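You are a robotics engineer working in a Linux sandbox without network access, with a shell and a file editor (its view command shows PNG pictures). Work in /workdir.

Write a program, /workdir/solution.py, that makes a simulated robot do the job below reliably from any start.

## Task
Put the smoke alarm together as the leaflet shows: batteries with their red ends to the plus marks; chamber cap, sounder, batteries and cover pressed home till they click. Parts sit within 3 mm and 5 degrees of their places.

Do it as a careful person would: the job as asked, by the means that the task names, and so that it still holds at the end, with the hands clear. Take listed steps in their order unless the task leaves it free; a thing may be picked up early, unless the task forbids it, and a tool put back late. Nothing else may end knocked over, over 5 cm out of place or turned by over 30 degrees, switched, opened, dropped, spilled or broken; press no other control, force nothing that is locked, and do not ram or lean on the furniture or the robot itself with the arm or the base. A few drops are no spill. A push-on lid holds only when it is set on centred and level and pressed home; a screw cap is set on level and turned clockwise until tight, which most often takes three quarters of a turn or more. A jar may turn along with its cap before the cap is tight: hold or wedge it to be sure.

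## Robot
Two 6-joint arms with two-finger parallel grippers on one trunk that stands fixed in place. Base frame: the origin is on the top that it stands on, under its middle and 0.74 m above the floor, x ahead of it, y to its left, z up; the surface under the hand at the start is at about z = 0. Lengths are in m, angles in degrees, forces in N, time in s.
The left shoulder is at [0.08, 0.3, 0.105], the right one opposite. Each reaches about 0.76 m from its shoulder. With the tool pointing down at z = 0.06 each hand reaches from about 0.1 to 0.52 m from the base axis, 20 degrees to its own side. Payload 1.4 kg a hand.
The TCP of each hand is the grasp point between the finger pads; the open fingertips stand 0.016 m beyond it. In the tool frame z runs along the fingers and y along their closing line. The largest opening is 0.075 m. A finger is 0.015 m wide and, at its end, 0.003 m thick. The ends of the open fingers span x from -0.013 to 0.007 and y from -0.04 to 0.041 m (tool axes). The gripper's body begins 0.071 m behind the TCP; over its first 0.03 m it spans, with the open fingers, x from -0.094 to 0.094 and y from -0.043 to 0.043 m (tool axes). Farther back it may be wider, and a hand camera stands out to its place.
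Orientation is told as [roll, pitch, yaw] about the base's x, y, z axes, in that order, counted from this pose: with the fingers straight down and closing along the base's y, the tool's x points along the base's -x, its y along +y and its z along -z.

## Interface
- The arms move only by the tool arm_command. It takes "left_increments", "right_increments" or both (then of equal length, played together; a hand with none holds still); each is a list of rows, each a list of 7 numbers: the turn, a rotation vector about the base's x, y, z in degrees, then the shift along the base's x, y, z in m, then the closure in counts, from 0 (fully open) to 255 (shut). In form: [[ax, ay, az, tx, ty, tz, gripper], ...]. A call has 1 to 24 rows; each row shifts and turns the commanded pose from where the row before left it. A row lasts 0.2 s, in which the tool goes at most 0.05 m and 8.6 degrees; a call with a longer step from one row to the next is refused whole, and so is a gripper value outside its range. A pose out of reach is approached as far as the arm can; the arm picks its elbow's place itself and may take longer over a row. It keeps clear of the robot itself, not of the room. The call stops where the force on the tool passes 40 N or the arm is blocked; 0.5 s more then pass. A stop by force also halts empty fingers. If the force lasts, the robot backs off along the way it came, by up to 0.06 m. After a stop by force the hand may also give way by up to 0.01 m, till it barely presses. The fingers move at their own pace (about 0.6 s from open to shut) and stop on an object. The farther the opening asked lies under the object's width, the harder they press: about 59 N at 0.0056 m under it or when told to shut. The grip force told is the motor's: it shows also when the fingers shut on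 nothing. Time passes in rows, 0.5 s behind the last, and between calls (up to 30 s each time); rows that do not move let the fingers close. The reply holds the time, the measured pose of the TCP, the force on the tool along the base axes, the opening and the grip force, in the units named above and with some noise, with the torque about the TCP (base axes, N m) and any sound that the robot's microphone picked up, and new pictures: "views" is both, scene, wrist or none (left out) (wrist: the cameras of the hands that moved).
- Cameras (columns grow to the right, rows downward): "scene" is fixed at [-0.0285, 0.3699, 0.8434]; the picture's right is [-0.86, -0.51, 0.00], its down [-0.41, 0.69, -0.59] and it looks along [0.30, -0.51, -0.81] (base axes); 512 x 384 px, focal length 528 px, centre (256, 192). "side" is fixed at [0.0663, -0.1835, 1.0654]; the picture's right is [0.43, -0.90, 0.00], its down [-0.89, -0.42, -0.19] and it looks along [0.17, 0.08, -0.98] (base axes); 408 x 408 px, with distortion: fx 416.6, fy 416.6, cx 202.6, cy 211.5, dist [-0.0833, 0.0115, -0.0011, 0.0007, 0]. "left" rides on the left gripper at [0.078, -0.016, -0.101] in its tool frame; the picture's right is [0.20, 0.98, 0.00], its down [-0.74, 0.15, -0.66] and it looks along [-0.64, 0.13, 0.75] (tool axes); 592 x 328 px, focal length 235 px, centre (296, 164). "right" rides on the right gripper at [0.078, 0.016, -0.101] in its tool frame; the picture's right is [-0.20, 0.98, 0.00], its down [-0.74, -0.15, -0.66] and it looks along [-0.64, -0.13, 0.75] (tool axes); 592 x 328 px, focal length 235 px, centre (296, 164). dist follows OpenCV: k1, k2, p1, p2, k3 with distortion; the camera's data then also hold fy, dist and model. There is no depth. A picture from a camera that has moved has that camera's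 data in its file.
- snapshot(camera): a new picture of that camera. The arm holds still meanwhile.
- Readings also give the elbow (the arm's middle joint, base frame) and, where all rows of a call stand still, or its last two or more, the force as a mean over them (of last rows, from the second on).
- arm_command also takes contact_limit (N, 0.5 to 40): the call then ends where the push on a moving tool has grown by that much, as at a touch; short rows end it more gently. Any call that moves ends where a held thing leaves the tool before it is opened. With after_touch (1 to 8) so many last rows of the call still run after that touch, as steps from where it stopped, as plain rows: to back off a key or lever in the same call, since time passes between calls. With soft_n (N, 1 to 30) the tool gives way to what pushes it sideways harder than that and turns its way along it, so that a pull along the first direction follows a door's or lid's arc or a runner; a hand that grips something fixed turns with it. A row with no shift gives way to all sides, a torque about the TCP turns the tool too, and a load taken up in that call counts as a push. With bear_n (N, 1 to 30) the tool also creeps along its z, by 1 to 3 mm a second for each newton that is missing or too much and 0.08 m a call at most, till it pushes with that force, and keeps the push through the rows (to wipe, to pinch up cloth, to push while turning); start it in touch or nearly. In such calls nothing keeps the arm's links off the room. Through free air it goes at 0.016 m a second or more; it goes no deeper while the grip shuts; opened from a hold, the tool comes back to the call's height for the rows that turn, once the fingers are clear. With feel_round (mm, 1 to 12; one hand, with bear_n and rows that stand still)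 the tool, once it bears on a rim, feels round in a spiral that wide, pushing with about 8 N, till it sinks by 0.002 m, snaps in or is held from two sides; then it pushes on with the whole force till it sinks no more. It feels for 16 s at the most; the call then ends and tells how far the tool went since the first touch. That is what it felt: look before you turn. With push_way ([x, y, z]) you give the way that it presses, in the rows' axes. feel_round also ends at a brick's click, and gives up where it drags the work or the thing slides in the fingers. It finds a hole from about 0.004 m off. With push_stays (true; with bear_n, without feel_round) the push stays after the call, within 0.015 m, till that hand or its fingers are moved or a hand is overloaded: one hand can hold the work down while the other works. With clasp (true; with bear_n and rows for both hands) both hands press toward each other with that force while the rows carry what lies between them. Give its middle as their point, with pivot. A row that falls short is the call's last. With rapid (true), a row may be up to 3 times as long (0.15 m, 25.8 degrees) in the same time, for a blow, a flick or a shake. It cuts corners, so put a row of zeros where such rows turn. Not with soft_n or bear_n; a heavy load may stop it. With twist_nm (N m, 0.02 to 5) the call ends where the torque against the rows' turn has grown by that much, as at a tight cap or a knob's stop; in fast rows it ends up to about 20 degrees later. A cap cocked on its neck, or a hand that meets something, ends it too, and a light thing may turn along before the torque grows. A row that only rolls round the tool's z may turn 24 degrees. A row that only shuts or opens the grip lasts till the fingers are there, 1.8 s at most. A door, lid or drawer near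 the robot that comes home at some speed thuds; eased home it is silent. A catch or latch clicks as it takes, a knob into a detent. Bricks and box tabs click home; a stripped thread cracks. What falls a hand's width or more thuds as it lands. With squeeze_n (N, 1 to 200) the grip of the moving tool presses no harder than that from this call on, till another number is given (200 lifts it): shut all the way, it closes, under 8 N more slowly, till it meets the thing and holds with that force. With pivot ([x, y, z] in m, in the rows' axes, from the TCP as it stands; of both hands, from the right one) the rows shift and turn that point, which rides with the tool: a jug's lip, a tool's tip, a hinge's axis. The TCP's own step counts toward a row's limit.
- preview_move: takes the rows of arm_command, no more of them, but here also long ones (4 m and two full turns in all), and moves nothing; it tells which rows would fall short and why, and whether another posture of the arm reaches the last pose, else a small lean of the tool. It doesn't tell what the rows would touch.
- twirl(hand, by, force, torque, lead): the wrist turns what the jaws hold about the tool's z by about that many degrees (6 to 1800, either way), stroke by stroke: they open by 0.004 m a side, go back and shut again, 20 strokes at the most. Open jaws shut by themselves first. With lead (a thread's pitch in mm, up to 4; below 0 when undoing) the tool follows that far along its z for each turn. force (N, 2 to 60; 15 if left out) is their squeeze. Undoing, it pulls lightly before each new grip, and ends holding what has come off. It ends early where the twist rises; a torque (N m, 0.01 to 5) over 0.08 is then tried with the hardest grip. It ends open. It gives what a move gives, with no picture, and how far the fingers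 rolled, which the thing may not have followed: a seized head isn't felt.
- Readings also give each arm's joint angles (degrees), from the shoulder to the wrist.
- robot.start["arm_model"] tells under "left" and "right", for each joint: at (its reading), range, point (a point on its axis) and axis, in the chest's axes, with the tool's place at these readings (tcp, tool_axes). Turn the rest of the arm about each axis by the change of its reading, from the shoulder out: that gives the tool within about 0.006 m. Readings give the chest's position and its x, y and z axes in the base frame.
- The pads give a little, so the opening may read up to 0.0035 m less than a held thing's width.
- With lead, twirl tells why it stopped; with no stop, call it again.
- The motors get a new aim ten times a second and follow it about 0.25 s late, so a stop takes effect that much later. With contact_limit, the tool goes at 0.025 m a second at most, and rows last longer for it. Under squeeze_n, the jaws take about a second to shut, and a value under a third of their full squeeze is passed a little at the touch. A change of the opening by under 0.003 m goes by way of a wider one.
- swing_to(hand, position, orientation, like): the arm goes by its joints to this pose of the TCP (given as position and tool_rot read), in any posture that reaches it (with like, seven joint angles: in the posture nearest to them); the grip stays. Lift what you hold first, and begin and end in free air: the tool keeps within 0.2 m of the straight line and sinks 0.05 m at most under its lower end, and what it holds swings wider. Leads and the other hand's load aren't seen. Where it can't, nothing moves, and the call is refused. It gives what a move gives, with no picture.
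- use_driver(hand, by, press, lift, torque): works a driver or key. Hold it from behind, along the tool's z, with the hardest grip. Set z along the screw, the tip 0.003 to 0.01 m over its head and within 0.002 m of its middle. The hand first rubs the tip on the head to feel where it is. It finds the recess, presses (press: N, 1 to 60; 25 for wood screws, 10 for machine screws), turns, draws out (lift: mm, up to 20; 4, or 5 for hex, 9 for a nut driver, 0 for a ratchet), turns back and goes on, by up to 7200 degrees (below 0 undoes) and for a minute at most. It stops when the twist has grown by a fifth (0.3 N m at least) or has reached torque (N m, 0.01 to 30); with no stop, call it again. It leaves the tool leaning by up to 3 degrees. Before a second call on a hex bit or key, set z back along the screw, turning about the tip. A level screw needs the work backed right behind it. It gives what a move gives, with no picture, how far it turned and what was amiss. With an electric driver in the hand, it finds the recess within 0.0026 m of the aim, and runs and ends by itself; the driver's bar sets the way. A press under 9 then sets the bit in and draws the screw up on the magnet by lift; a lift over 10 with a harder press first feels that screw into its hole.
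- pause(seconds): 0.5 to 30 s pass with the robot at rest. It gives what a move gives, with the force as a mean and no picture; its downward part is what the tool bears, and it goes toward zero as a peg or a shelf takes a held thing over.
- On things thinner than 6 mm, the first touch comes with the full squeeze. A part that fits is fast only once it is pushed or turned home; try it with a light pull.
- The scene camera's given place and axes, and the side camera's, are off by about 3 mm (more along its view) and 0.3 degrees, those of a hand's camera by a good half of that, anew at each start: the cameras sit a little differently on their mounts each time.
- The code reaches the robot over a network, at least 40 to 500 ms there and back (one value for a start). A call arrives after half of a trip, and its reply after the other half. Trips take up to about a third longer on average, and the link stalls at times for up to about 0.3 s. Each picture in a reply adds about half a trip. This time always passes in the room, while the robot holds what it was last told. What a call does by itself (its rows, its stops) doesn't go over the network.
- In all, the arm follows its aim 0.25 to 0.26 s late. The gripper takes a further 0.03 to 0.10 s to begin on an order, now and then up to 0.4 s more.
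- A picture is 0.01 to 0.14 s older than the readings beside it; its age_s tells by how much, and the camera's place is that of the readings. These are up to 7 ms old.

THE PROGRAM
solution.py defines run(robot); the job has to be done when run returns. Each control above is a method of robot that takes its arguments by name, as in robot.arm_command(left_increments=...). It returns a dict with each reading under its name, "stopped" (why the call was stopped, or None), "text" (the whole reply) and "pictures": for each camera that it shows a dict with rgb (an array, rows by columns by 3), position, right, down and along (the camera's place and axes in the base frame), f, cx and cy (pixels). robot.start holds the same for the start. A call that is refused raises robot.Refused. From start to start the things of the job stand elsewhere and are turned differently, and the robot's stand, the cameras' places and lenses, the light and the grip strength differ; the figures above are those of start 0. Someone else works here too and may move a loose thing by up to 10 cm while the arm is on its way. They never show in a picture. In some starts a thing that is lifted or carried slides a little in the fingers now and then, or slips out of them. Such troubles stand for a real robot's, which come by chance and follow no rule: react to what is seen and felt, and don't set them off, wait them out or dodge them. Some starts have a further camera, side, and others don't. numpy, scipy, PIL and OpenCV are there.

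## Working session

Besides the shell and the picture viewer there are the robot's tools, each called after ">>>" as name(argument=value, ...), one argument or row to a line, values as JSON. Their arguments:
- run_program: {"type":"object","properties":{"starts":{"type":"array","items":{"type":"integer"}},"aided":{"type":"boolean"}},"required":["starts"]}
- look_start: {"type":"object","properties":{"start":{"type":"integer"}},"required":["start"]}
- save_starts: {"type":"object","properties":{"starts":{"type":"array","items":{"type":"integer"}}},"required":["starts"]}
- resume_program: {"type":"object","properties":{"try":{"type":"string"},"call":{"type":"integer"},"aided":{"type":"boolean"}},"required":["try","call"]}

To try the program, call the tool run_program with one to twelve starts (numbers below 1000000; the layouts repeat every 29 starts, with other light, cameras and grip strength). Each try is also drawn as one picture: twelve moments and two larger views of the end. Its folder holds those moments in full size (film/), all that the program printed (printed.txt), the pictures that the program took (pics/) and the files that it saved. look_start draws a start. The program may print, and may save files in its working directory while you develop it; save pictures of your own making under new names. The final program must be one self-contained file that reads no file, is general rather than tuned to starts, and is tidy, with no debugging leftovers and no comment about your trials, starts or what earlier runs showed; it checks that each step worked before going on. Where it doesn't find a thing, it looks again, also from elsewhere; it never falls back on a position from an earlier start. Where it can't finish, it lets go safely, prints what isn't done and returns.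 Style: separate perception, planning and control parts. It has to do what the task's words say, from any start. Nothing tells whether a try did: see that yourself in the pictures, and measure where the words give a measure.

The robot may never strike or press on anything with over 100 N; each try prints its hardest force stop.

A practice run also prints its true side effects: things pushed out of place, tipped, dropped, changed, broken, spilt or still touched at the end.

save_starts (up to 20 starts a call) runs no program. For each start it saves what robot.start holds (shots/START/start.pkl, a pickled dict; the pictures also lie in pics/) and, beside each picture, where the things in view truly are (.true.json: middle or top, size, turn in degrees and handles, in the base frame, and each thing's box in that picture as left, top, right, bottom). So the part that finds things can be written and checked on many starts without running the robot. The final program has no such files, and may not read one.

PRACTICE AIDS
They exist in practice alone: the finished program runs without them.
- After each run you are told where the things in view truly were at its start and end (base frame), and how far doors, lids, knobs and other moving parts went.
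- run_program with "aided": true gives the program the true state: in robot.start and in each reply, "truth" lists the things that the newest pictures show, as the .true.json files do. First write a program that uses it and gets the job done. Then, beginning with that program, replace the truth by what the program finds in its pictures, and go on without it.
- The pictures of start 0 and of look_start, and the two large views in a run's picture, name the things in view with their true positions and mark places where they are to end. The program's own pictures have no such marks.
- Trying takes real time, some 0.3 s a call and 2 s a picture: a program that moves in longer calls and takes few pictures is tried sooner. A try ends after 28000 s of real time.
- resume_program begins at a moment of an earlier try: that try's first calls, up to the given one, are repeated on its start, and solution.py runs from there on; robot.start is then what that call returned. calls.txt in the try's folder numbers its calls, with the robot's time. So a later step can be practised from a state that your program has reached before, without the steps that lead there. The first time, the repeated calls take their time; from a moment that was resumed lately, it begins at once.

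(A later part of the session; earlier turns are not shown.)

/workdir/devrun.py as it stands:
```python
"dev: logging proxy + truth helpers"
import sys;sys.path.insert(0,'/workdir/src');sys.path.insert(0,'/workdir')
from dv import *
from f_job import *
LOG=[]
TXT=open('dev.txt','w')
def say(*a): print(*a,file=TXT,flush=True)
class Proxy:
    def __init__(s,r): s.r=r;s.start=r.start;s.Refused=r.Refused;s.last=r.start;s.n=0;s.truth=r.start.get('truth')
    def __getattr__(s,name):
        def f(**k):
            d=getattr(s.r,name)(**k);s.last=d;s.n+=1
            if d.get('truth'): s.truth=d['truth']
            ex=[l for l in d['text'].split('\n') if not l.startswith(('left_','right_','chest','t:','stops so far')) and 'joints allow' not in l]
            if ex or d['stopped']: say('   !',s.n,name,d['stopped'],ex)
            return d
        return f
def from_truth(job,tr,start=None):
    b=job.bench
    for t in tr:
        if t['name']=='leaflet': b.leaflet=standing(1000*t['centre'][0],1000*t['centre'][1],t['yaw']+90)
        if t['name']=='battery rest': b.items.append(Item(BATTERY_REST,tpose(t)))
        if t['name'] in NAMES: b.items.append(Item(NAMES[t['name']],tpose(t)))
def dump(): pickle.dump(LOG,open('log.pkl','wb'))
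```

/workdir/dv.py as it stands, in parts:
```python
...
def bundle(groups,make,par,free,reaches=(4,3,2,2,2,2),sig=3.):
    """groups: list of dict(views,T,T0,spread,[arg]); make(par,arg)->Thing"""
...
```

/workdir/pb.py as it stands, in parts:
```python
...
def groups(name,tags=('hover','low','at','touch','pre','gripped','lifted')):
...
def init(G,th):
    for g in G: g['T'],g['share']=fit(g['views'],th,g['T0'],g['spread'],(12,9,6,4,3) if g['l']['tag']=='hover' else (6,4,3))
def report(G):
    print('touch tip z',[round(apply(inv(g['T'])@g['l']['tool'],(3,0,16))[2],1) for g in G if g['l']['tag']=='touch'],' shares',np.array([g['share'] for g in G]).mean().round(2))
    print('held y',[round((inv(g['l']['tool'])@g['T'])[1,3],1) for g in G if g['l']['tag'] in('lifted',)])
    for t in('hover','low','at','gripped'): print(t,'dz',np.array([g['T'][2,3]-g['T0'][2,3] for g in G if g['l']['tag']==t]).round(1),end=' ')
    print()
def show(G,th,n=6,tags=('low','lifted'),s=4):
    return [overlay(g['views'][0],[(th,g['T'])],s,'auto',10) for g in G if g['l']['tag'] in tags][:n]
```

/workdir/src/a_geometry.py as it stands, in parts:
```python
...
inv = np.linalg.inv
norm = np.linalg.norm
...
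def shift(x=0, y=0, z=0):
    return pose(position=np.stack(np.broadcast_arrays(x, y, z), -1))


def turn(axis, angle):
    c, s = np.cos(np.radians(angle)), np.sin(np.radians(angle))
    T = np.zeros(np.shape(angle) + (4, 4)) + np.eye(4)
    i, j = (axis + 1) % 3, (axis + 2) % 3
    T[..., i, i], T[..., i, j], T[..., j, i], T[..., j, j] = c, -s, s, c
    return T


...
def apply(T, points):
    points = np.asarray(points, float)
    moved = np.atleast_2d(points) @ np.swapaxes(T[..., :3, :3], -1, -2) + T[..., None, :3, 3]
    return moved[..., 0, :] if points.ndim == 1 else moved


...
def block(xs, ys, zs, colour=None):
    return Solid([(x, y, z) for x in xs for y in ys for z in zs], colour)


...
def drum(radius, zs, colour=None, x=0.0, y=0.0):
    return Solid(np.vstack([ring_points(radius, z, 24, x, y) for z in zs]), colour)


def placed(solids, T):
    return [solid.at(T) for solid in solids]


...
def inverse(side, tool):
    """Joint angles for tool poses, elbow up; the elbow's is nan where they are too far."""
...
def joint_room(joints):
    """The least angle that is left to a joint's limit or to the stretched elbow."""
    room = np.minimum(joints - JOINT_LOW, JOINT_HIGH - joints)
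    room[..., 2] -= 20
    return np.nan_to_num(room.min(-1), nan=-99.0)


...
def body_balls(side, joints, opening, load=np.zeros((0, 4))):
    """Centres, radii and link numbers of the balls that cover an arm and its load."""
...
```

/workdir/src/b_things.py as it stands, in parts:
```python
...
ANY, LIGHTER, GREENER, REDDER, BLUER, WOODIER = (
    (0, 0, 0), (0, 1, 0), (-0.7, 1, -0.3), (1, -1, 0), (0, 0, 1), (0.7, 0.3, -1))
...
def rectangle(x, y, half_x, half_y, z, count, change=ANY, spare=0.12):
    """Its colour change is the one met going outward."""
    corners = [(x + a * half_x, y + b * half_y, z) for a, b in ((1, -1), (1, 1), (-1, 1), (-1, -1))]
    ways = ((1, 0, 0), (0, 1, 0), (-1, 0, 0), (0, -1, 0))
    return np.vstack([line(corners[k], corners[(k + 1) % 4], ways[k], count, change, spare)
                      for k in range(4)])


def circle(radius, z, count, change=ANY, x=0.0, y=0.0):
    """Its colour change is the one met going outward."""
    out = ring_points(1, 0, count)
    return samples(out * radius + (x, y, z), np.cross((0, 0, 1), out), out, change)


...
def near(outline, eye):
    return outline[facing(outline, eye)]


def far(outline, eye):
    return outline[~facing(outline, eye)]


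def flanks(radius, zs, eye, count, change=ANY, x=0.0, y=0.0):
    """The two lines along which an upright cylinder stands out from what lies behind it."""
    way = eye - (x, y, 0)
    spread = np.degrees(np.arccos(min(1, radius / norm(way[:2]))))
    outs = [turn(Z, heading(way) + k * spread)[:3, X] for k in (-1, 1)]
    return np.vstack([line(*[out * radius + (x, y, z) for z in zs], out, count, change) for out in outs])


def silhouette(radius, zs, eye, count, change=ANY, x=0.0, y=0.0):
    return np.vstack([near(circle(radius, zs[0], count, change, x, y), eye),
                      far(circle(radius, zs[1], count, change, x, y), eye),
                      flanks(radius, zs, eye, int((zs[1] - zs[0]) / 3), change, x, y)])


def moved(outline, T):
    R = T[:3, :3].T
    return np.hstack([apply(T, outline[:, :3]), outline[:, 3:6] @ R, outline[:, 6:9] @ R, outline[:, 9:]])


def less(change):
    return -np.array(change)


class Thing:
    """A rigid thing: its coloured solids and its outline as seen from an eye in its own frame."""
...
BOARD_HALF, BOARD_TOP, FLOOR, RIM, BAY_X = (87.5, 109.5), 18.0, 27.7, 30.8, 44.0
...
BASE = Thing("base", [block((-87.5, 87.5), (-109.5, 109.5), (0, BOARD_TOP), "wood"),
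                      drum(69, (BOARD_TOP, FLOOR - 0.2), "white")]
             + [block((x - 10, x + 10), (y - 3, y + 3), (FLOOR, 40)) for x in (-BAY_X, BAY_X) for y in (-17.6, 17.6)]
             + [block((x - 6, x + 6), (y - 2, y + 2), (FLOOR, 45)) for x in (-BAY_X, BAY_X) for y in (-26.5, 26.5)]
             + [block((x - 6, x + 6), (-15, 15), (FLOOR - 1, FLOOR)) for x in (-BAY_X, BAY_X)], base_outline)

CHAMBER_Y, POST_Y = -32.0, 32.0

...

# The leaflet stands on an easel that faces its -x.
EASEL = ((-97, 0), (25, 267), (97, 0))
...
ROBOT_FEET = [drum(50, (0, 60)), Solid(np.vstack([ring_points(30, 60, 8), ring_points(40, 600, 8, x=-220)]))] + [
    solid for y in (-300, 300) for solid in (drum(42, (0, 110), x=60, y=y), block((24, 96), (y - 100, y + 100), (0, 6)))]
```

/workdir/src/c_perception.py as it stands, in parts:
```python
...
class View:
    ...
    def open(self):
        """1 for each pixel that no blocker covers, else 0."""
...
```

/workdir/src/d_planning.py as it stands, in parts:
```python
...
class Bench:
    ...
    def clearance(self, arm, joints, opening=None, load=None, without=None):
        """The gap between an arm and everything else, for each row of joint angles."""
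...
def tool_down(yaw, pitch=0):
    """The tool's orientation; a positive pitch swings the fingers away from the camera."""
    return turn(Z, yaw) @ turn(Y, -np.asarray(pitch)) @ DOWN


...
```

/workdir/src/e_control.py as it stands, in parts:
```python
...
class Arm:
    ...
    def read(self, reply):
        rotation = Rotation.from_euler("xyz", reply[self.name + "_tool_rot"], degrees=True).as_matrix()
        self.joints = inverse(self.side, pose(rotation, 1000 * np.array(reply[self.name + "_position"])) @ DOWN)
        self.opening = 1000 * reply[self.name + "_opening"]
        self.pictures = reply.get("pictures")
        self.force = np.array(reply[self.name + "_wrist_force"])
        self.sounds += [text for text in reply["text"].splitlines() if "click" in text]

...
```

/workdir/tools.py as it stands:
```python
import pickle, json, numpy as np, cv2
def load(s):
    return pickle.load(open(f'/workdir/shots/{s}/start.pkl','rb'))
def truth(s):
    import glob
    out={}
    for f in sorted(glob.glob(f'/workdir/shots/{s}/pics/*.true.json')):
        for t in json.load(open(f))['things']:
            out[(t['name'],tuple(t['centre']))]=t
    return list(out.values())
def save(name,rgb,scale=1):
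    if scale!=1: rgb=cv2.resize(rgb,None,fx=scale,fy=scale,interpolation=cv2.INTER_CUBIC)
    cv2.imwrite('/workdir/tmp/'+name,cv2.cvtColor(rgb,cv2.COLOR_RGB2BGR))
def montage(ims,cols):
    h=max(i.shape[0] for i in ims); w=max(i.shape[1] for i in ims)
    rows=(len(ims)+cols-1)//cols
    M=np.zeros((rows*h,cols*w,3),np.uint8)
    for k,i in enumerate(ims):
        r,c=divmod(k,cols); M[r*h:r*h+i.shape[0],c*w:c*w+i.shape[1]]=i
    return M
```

View /workdir/tmp/a.png

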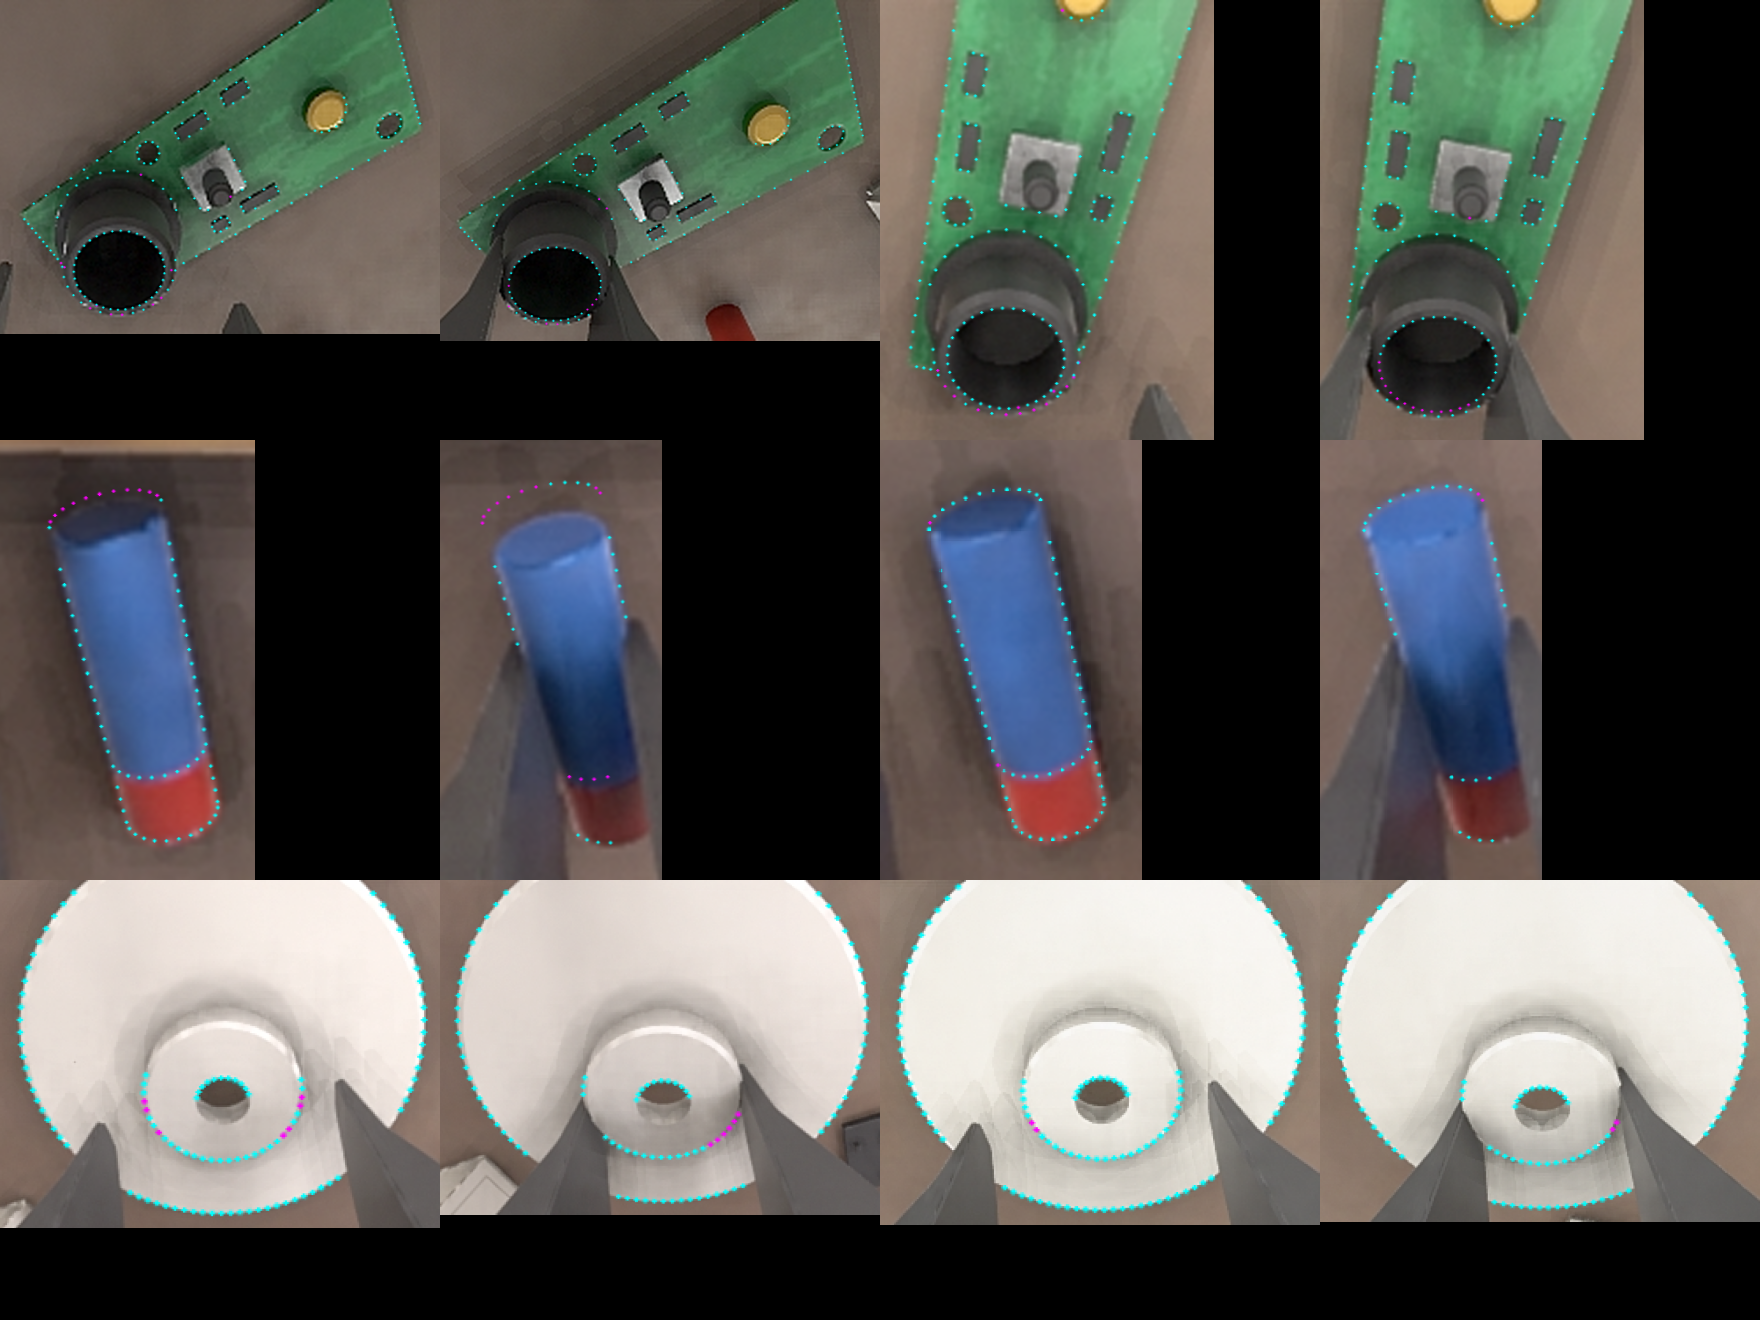

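```bash
cd /workdir; cat > t.py <<'E'
from pb import *
ims=[]
def bat(p,a):
    def o(eye):
        eye = apply(inv(CELL_AXES), eye);R=p['R']
        edges = [flanks(R, (-22, 11), eye, 14, less(BLUER)), flanks(R, (13, 23), eye, 4, less(REDDER))]
        for z, r, change, seen in ((p['b'], R, (1, 0, -1), near), (p['e1'], R, less(REDDER), near if eye[Z]<24 else far), (p['e0'],R, (-1,0,1), near if eye[Z] > -25 else far)):
            edge = seen(circle(r, z, 24, change), eye);edge[:, 6:9] = (0, 0, 1);edges.append(edge)
        return moved(np.vstack(edges), CELL_AXES)
    return Thing('b',[],o)
par=dict(R=7.25,b=12,e1=24,e0=-23)
G=groups('battery');init(G,bat(par,None));p=bundle(G,bat,par,['R','b','e0'],(7,5,4,3,2,2,2));report(G);ims=show(G,bat(p,None),10,s=4)
print([ (g['l']['tag'],np.round(gap(g['T0'],g['T'])[3:5],1).tolist()) for g in G if g['l']['tag']=='lifted'])
save('a.png',montage(ims,5))
E
rm -f tmp/a.png; python3 t.py | sed 's/np.float64//g'
```

```text
7 med 0.26 share 0.86
5 med 0.22 share 0.89
4 med 0.165 share 0.89
3 med 0.158 share 0.9
2 med 0.151 share 0.9
2 med 0.148 share 0.9
2 med 0.148 share 0.9
R=7.23(0.05), b=12.19(0.10), e0=-22.89(0.32)
touch tip z [(1.2), (-1.9), (-1.7), (-1.5), (-1.2)]  shares 0.9
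held y [(-0.2), (0.0), (0.1), (0.1), (-0.5)]
hover dz [ 0.4  1.6  2.6  1.3 -2.5] low dz [-0.7  1.1  1.9  0.2  3.9] at dz [-0.8  0.6  1.1 -0.2  3.4] gripped dz [-0.7  1.1  2.2  0.8  3.7] 
[('lifted', [-1.1, -0.2]), ('lifted', [-0.2, 0.5]), ('lifted', [0.1, 0.6]), ('lifted', [-1.1, -0.7]), ('lifted', [-0.2, -0.9])]
```

View /workdir/tmp/a.png

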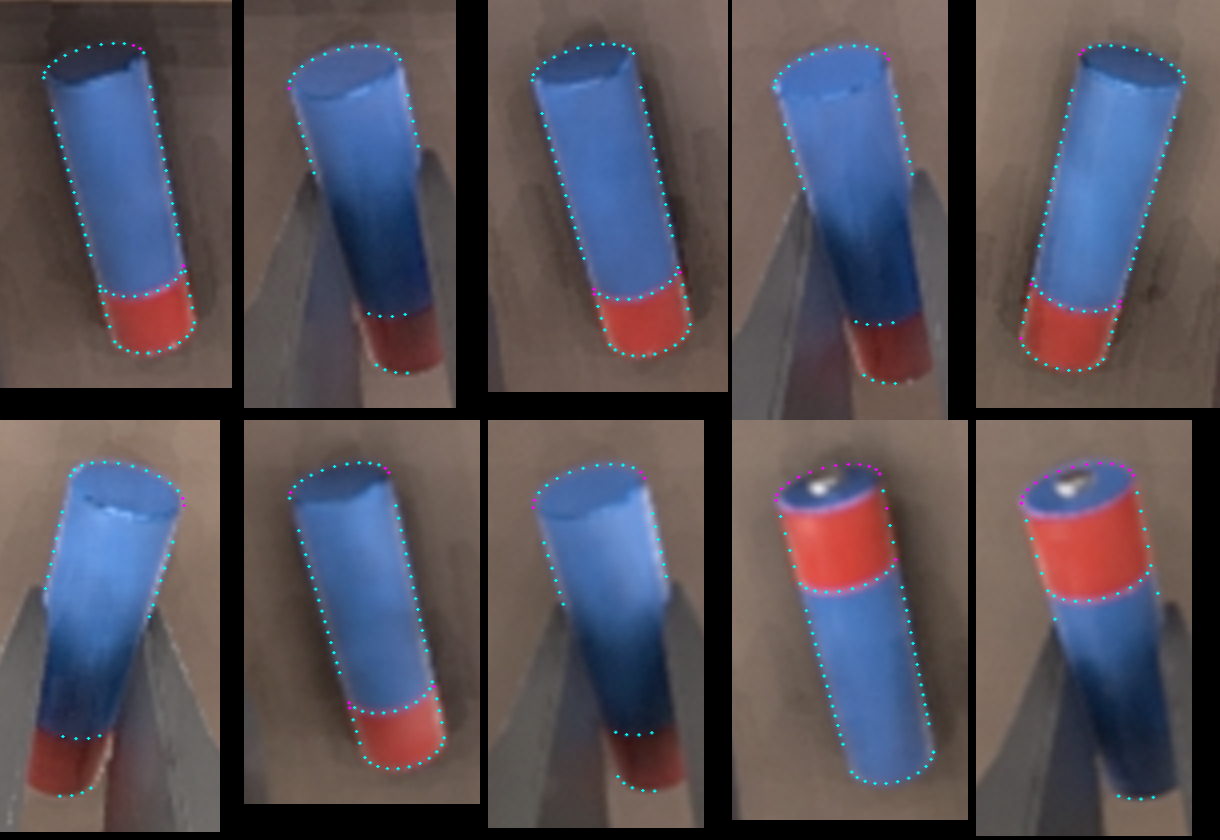

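```bash
cd /workdir; python3 - <<'E'
s=open('src/b_things.py').read()
a=s.index('CHAMBER_Y, POST_Y');b=s.index('# The leaflet stands')
s=s[:a]+'''
class Part(Thing):
    """A part of the alarm, with its origin under its middle, and how it is handled.

    grip: where the fingertips go; width: its width there; yaws: the ways the tool may face,
    or None for a round part; lead_in: how far over its seat it first meets something;
    force: how hard it is pressed home.
    """

    def __init__(self, name, solids, outline, grip, width, lead_in, force, clicks=False, yaws=None):
        super().__init__(name, solids, outline)
        self.grip, self.width, self.lead_in, self.force, self.clicks = grip, width, lead_in, force, clicks
        self.round = yaws is None
        self.yaws = np.arange(0, 360, 15) if self.round else np.array(yaws)
        corners = np.vstack([solid.corners for solid in solids])
        self.height, self.radius = corners[:, Z].max(), norm(corners[:, :2], axis=1).max()


CHAMBER_Y, POST_Y = -32.0, 32.0
CHIPS = ((-16, 14.45, 3.5), (-15, 1.45, 4.5), (14, 8.45, 5.5), (15, -4.55, 2.5))


def circuit_outline(eye):
    return np.vstack([far(rectangle(0, 0, 21, 53, 2, 22, less(GREENER), 0.05), eye),
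                      near(rectangle(0, 0, 21, 53, 1.5, 22, less(GREENER), 0.05), eye),
                      circle(3.05, 2, 10, GREENER, -15, -12), circle(3.05, 2, 10, GREENER, 15, 46),
                      circle(12.3, 26, 36, LIGHTER, y=CHAMBER_Y), far(circle(15.5, 24, 30, y=CHAMBER_Y), eye),
                      near(circle(18.7, 2, 30, GREENER, y=CHAMBER_Y), eye),
                      far(rectangle(0, 0, 7.05, 7.05, 6.2, 4, GREENER), eye),
                      far(circle(4.9, 6.8, 16, less(REDDER), y=POST_Y), eye)]
                     + [rectangle(x, y, 2, half, 3.1, 2, GREENER, 0.3) for x, y, half in CHIPS])


CIRCUIT = Part("circuit board",
               [block((-21, 21), (-53, 53), (0, 2), "green"), drum(15.5, (2, 24), "dark", y=CHAMBER_Y),
                drum(13.5, (24, 26), "dark", y=CHAMBER_Y), drum(18.7, (2, 4), "dark", y=CHAMBER_Y),
                block((-7, 7), (-7, 7), (2, 6.2)), drum(3.5, (6, 17)), drum(4.9, (2, 7), y=POST_Y)],
               circuit_outline, grip=(0, CHAMBER_Y, 12), width=31, lead_in=9, force=6,
               yaws=np.r_[np.arange(45, 136, 15), np.arange(-135, -44, 15)])


def screen_outline(eye):
    return np.vstack([silhouette(18.85, (0, 8.3), eye, 50), near(circle(15.9, 8.7, 40), eye), far(circle(15.95, 0, 40), eye)])


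SCREEN = Part("insect screen", [drum(18.9, (0, 8), "dark"), drum(18.9, (8, 8.6), "white"), drum(15.5, (8, 8.7))],
              screen_outline, grip=(0, 0, 2), width=38, lead_in=22, force=5)

CAP = Part("chamber cap", [drum(18.8, (0, 10.7), "dark"), drum(17.5, (10, 12), "dark")],
           lambda eye: silhouette(18.8, (0, 10.65), eye, 60), grip=(0, 0, 3.5), width=38, lead_in=10, force=26, clicks=True)

SOUNDER = Part("sounder", [drum(15, (0, 15), "cream"), drum(14, (15, 16), "cream"), drum(3.9, (15, 16.1))],
               lambda eye: np.vstack([silhouette(15.05, (0, 14.95), eye, 50), circle(3.87, 16.15, 20, BLUER)]),
               grip=(0, 0, 4), width=30, lead_in=6, force=26, clicks=True)

PLUNGER = Part("plunger", [drum(8, (0, 41), "red"), drum(6.3, (41, 43), "red")],
               lambda eye: silhouette(8, (0, 41), eye, 30, less(REDDER)), grip=(0, 0, 22), width=16, lead_in=11, force=4)

# A battery lies along its y, with the red end toward -y.
CELL_AXES = shift(z=7.3) @ turn(X, 90)


def battery_outline(eye):
    eye = apply(inv(CELL_AXES), eye)
    ends = [(11.8, (1, 0, -1), near), (23.75, less(REDDER), near), (-23.75, (-1, 0, 1), near if eye[Z] > -24 else far)]
    edges = [flanks(7.3, (-23, 11), eye, 14, less(BLUER)), flanks(7.3, (12, 23), eye, 4, less(REDDER))]
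    for z, change, seen in ends + [(23.75, (1, 0, -1), far)] * int(eye[Z] > 24):
        edges.append(seen(circle(7.3, z, 24, change), eye))
        edges[-1][:, 6:9] = (0, 0, 1)
    return moved(np.vstack(edges), CELL_AXES)


BATTERY = Part("battery", placed([drum(7.3, (-23.75, 11.8), "blue"), drum(7.3, (11.8, 23.75), "red")], CELL_AXES),
               battery_outline, grip=(0, 0, 2.5), width=14.5, lead_in=15, force=26, clicks=True, yaws=(-90, 90))


def cover_outline(eye):
    return np.vstack([far(circle(71, 37.8, 100, less(BLUER)), eye), near(circle(71, 0, 100, less(BLUER)), eye),
                      circle(71, 37.8, 100, less(BLUER)) * (norm(eye[:2]) < 90),
                      far(circle(26.9, 52.2, 50, less(LIGHTER)), eye), near(circle(9.05, 54, 24, LIGHTER), eye)])


COVER = Part("cover", [drum(71, (0, 30)), drum(71, (30, 37.8), "white"), drum(69, (37, 40), "white"),
                       drum(26.9, (40, 52), "white"), drum(25, (52, 53.9), "white"), drum(9, (53, 54))],
             cover_outline, grip=(0, 0, 42), width=54, lead_in=14, force=30, clicks=True)

# The steps of the leaflet: each part, and its seat on the base or on the circuit board.
STEPS = ((CIRCUIT, BASE, (0, 0, 31)), (SCREEN, CIRCUIT, (0, CHAMBER_Y, 4)), (CAP, CIRCUIT, (0, CHAMBER_Y, 16)),
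         (SOUNDER, CIRCUIT, (0, POST_Y, 2)), (PLUNGER, CIRCUIT, (0, 0, 6.2)),
         (BATTERY, BASE, (BAY_X, 1, 29)), (BATTERY, BASE, (-BAY_X, 1, 29)), (COVER, BASE, (0, 0, 20)))

'''+s[b:]
s=s.replace('''    return np.vstack([far(circle(71, 37.8, 100, less(BLUER)), eye), near(circle(71, 0, 100, less(BLUER)), eye),
                      circle(71, 37.8, 100, less(BLUER)) * (norm(eye[:2]) < 90),
                      far(circle(26.9, 52.2, 50, less(LIGHTER)), eye), near(circle(9.05, 54, 24, LIGHTER), eye)])''','''    top = circle(71, 37.8, 100, less(BLUER))
    return np.vstack([top if norm(eye[:2]) < 90 else far(top, eye),
                      far(circle(26.9, 52.2, 50, less(LIGHTER)), eye), near(circle(9.05, 54, 24, LIGHTER), eye)])''')
open('src/b_things.py','w').write(s)
E
cat > t.py <<'E'
from devrun import *
L=pickle.load(open('runs/012_start1/log.pkl','rb'));l=L[-1];T=shift(z=-10)@l['tool'];q=inverse(-1,T);print(q,T[:3,3])
c,r,k=body_balls(-1,q,56)
for S in ROBOT_FEET[:2]:
    d=S.clearance(c)-r;i=d.argmin();print(d.min(),c[i],r[i],k[i])
E
python3 t.py; cat runs/012_start1/dev.txt | grep cal;  python3 -c "
from tools import *
d=load(4);print(d['text'][-1500:]);print([k for k in d])"
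```

```text
[ 78.09  11.88 114.82  53.53  89.81 108.79] [ 84.74 -21.68  24.92]
6.102198405265966 [67.98 14.57 81.1 ] 15.0 4
22.673669921388502 [65.88  4.25 41.08] 6.0 4
right cal [-0.19  0.68  0.65 -1.01 -0.53  0.04  0.29 -8.44  2.4  -0.22 -1.02] [-0.77 -0.12  1.58  0.03  0.07 -0.06] 14
left cal [ 0.07  0.34  1.13 -0.03  0.94  8.53  5.67 -3.5   4.28  0.34 -0.79] [-0.53  1.27 -1.02  0.13 -0.03 -0.03] 88
t: 0.0
left_position: [0.3988, 0.2953, 0.1091]
left_tool_rot: [-0.4, 0.5, 0.1]
left_wrist_force: [-0.6, 0.1, 0.0]
left_ft_torque: [0.02, -0.04, -0.03]
left_opening: 0.0751
left_finger_force: 0.2
left_joint angles: [0.6, 25.3, 0.0, 77.2, 78.0, 89.6, 0.7]
left_elbow: [0.1932, 0.2977, 0.3451]
right_position: [0.3993, -0.2958, 0.1267]
right_tool_rot: [0.3, 1.2, -0.3]
right_wrist_force: [1.0, -0.1, 0.3]
right_ft_torque: [0.03, 0.03, 0.01]
right_opening: 0.0751
right_finger_force: 0.1
right_joint angles: [0.5, 26.4, 0.0, 71.8, 83.0, 89.7, 0.8]
right_elbow: [0.1959, -0.2987, 0.3436]
chest position: [0.0001, 0.0001, 0.105]
chest axes: [[1.0, 0.0, 0.0], [0.0, 1.0, 0.0], [0.0, 0.0, 1.0]]
['stopped', 'text', 't', 'left_position', 'left_tool_rot', 'left_wrist_force', 'left_ft_torque', 'left_opening', 'left_finger_force', 'left_joint angles', 'left_elbow', 'right_position', 'right_tool_rot', 'right_wrist_force', 'right_ft_torque', 'right_opening', 'right_finger_force', 'right_joint angles', 'right_elbow', 'chest position', 'chest axes', 'pictures', 'arm_model']
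```

```bash
cd /workdir; cat > t.py <<'E'
from devrun import *
for spin in (0,90):
  for pitch in (-10,0,10,20):
    o=[]
    for r in (150,200,270,300,345,400,450,500,550):
        z=np.arange(10,260,2.);T=shift(60+r,-300,z)@tool_down(spin,pitch);q=inverse(1,T);ok=joint_room(q)>3
        o.append('%d:%s'%(r,'%d-%d'%(z[ok].min(),z[ok].max()) if ok.any() else '-'))
    print(spin,pitch,*o)
B=pickle.load(open('tmp/boards.pkl','rb'));print(type(B),B[0] if not isinstance(B,dict) else list(B.items())[0])
E
python3 t.py
```

```text
0 -10 150:10-132 200:10-134 270:10-120 300:10-108 345:10-82 400:10-26 450:- 500:- 550:-
0 0 150:10-156 200:10-166 270:10-162 300:10-156 345:10-138 400:10-100 450:10-40 500:- 550:-
0 10 150:10-182 200:10-198 270:10-204 300:10-202 345:10-190 400:10-162 450:10-122 500:10-38 550:-
0 20 150:26-214 200:10-236 270:10-248 300:10-248 345:10-240 400:10-220 450:10-188 500:10-130 550:10-20
90 -10 150:10-138 200:10-156 270:10-164 300:10-162 345:10-154 400:10-130 450:10-92 500:10-22 550:-
90 0 150:10-140 200:10-158 270:10-166 300:10-164 345:10-154 400:10-130 450:10-92 500:10-28 550:-
90 10 150:10-136 200:10-156 270:10-164 300:10-162 345:10-152 400:10-128 450:10-90 500:10-26 550:-
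90 20 150:10-124 200:10-146 270:10-156 300:10-154 345:10-146 400:10-122 450:10-86 500:10-22 550:-
<class 'dict'> (0, (array([[  0.7 ,  -0.71,   0.  , 284.13],
       [  0.71,   0.7 ,  -0.  , -50.71],
       [  0.  ,   0.  ,   1.  ,   0.  ],
       [  0.  ,   0.  ,   0.  ,   1.  ]]), array([[  0.72,  -0.7 ,  -0.  , 526.  ],
       [  0.7 ,   0.72,  -0.  , 137.85],
       [  0.  ,   0.  ,   1.  ,   0.  ],
       [  0.  ,   0.  ,   0.  ,   1.  ]])))
```

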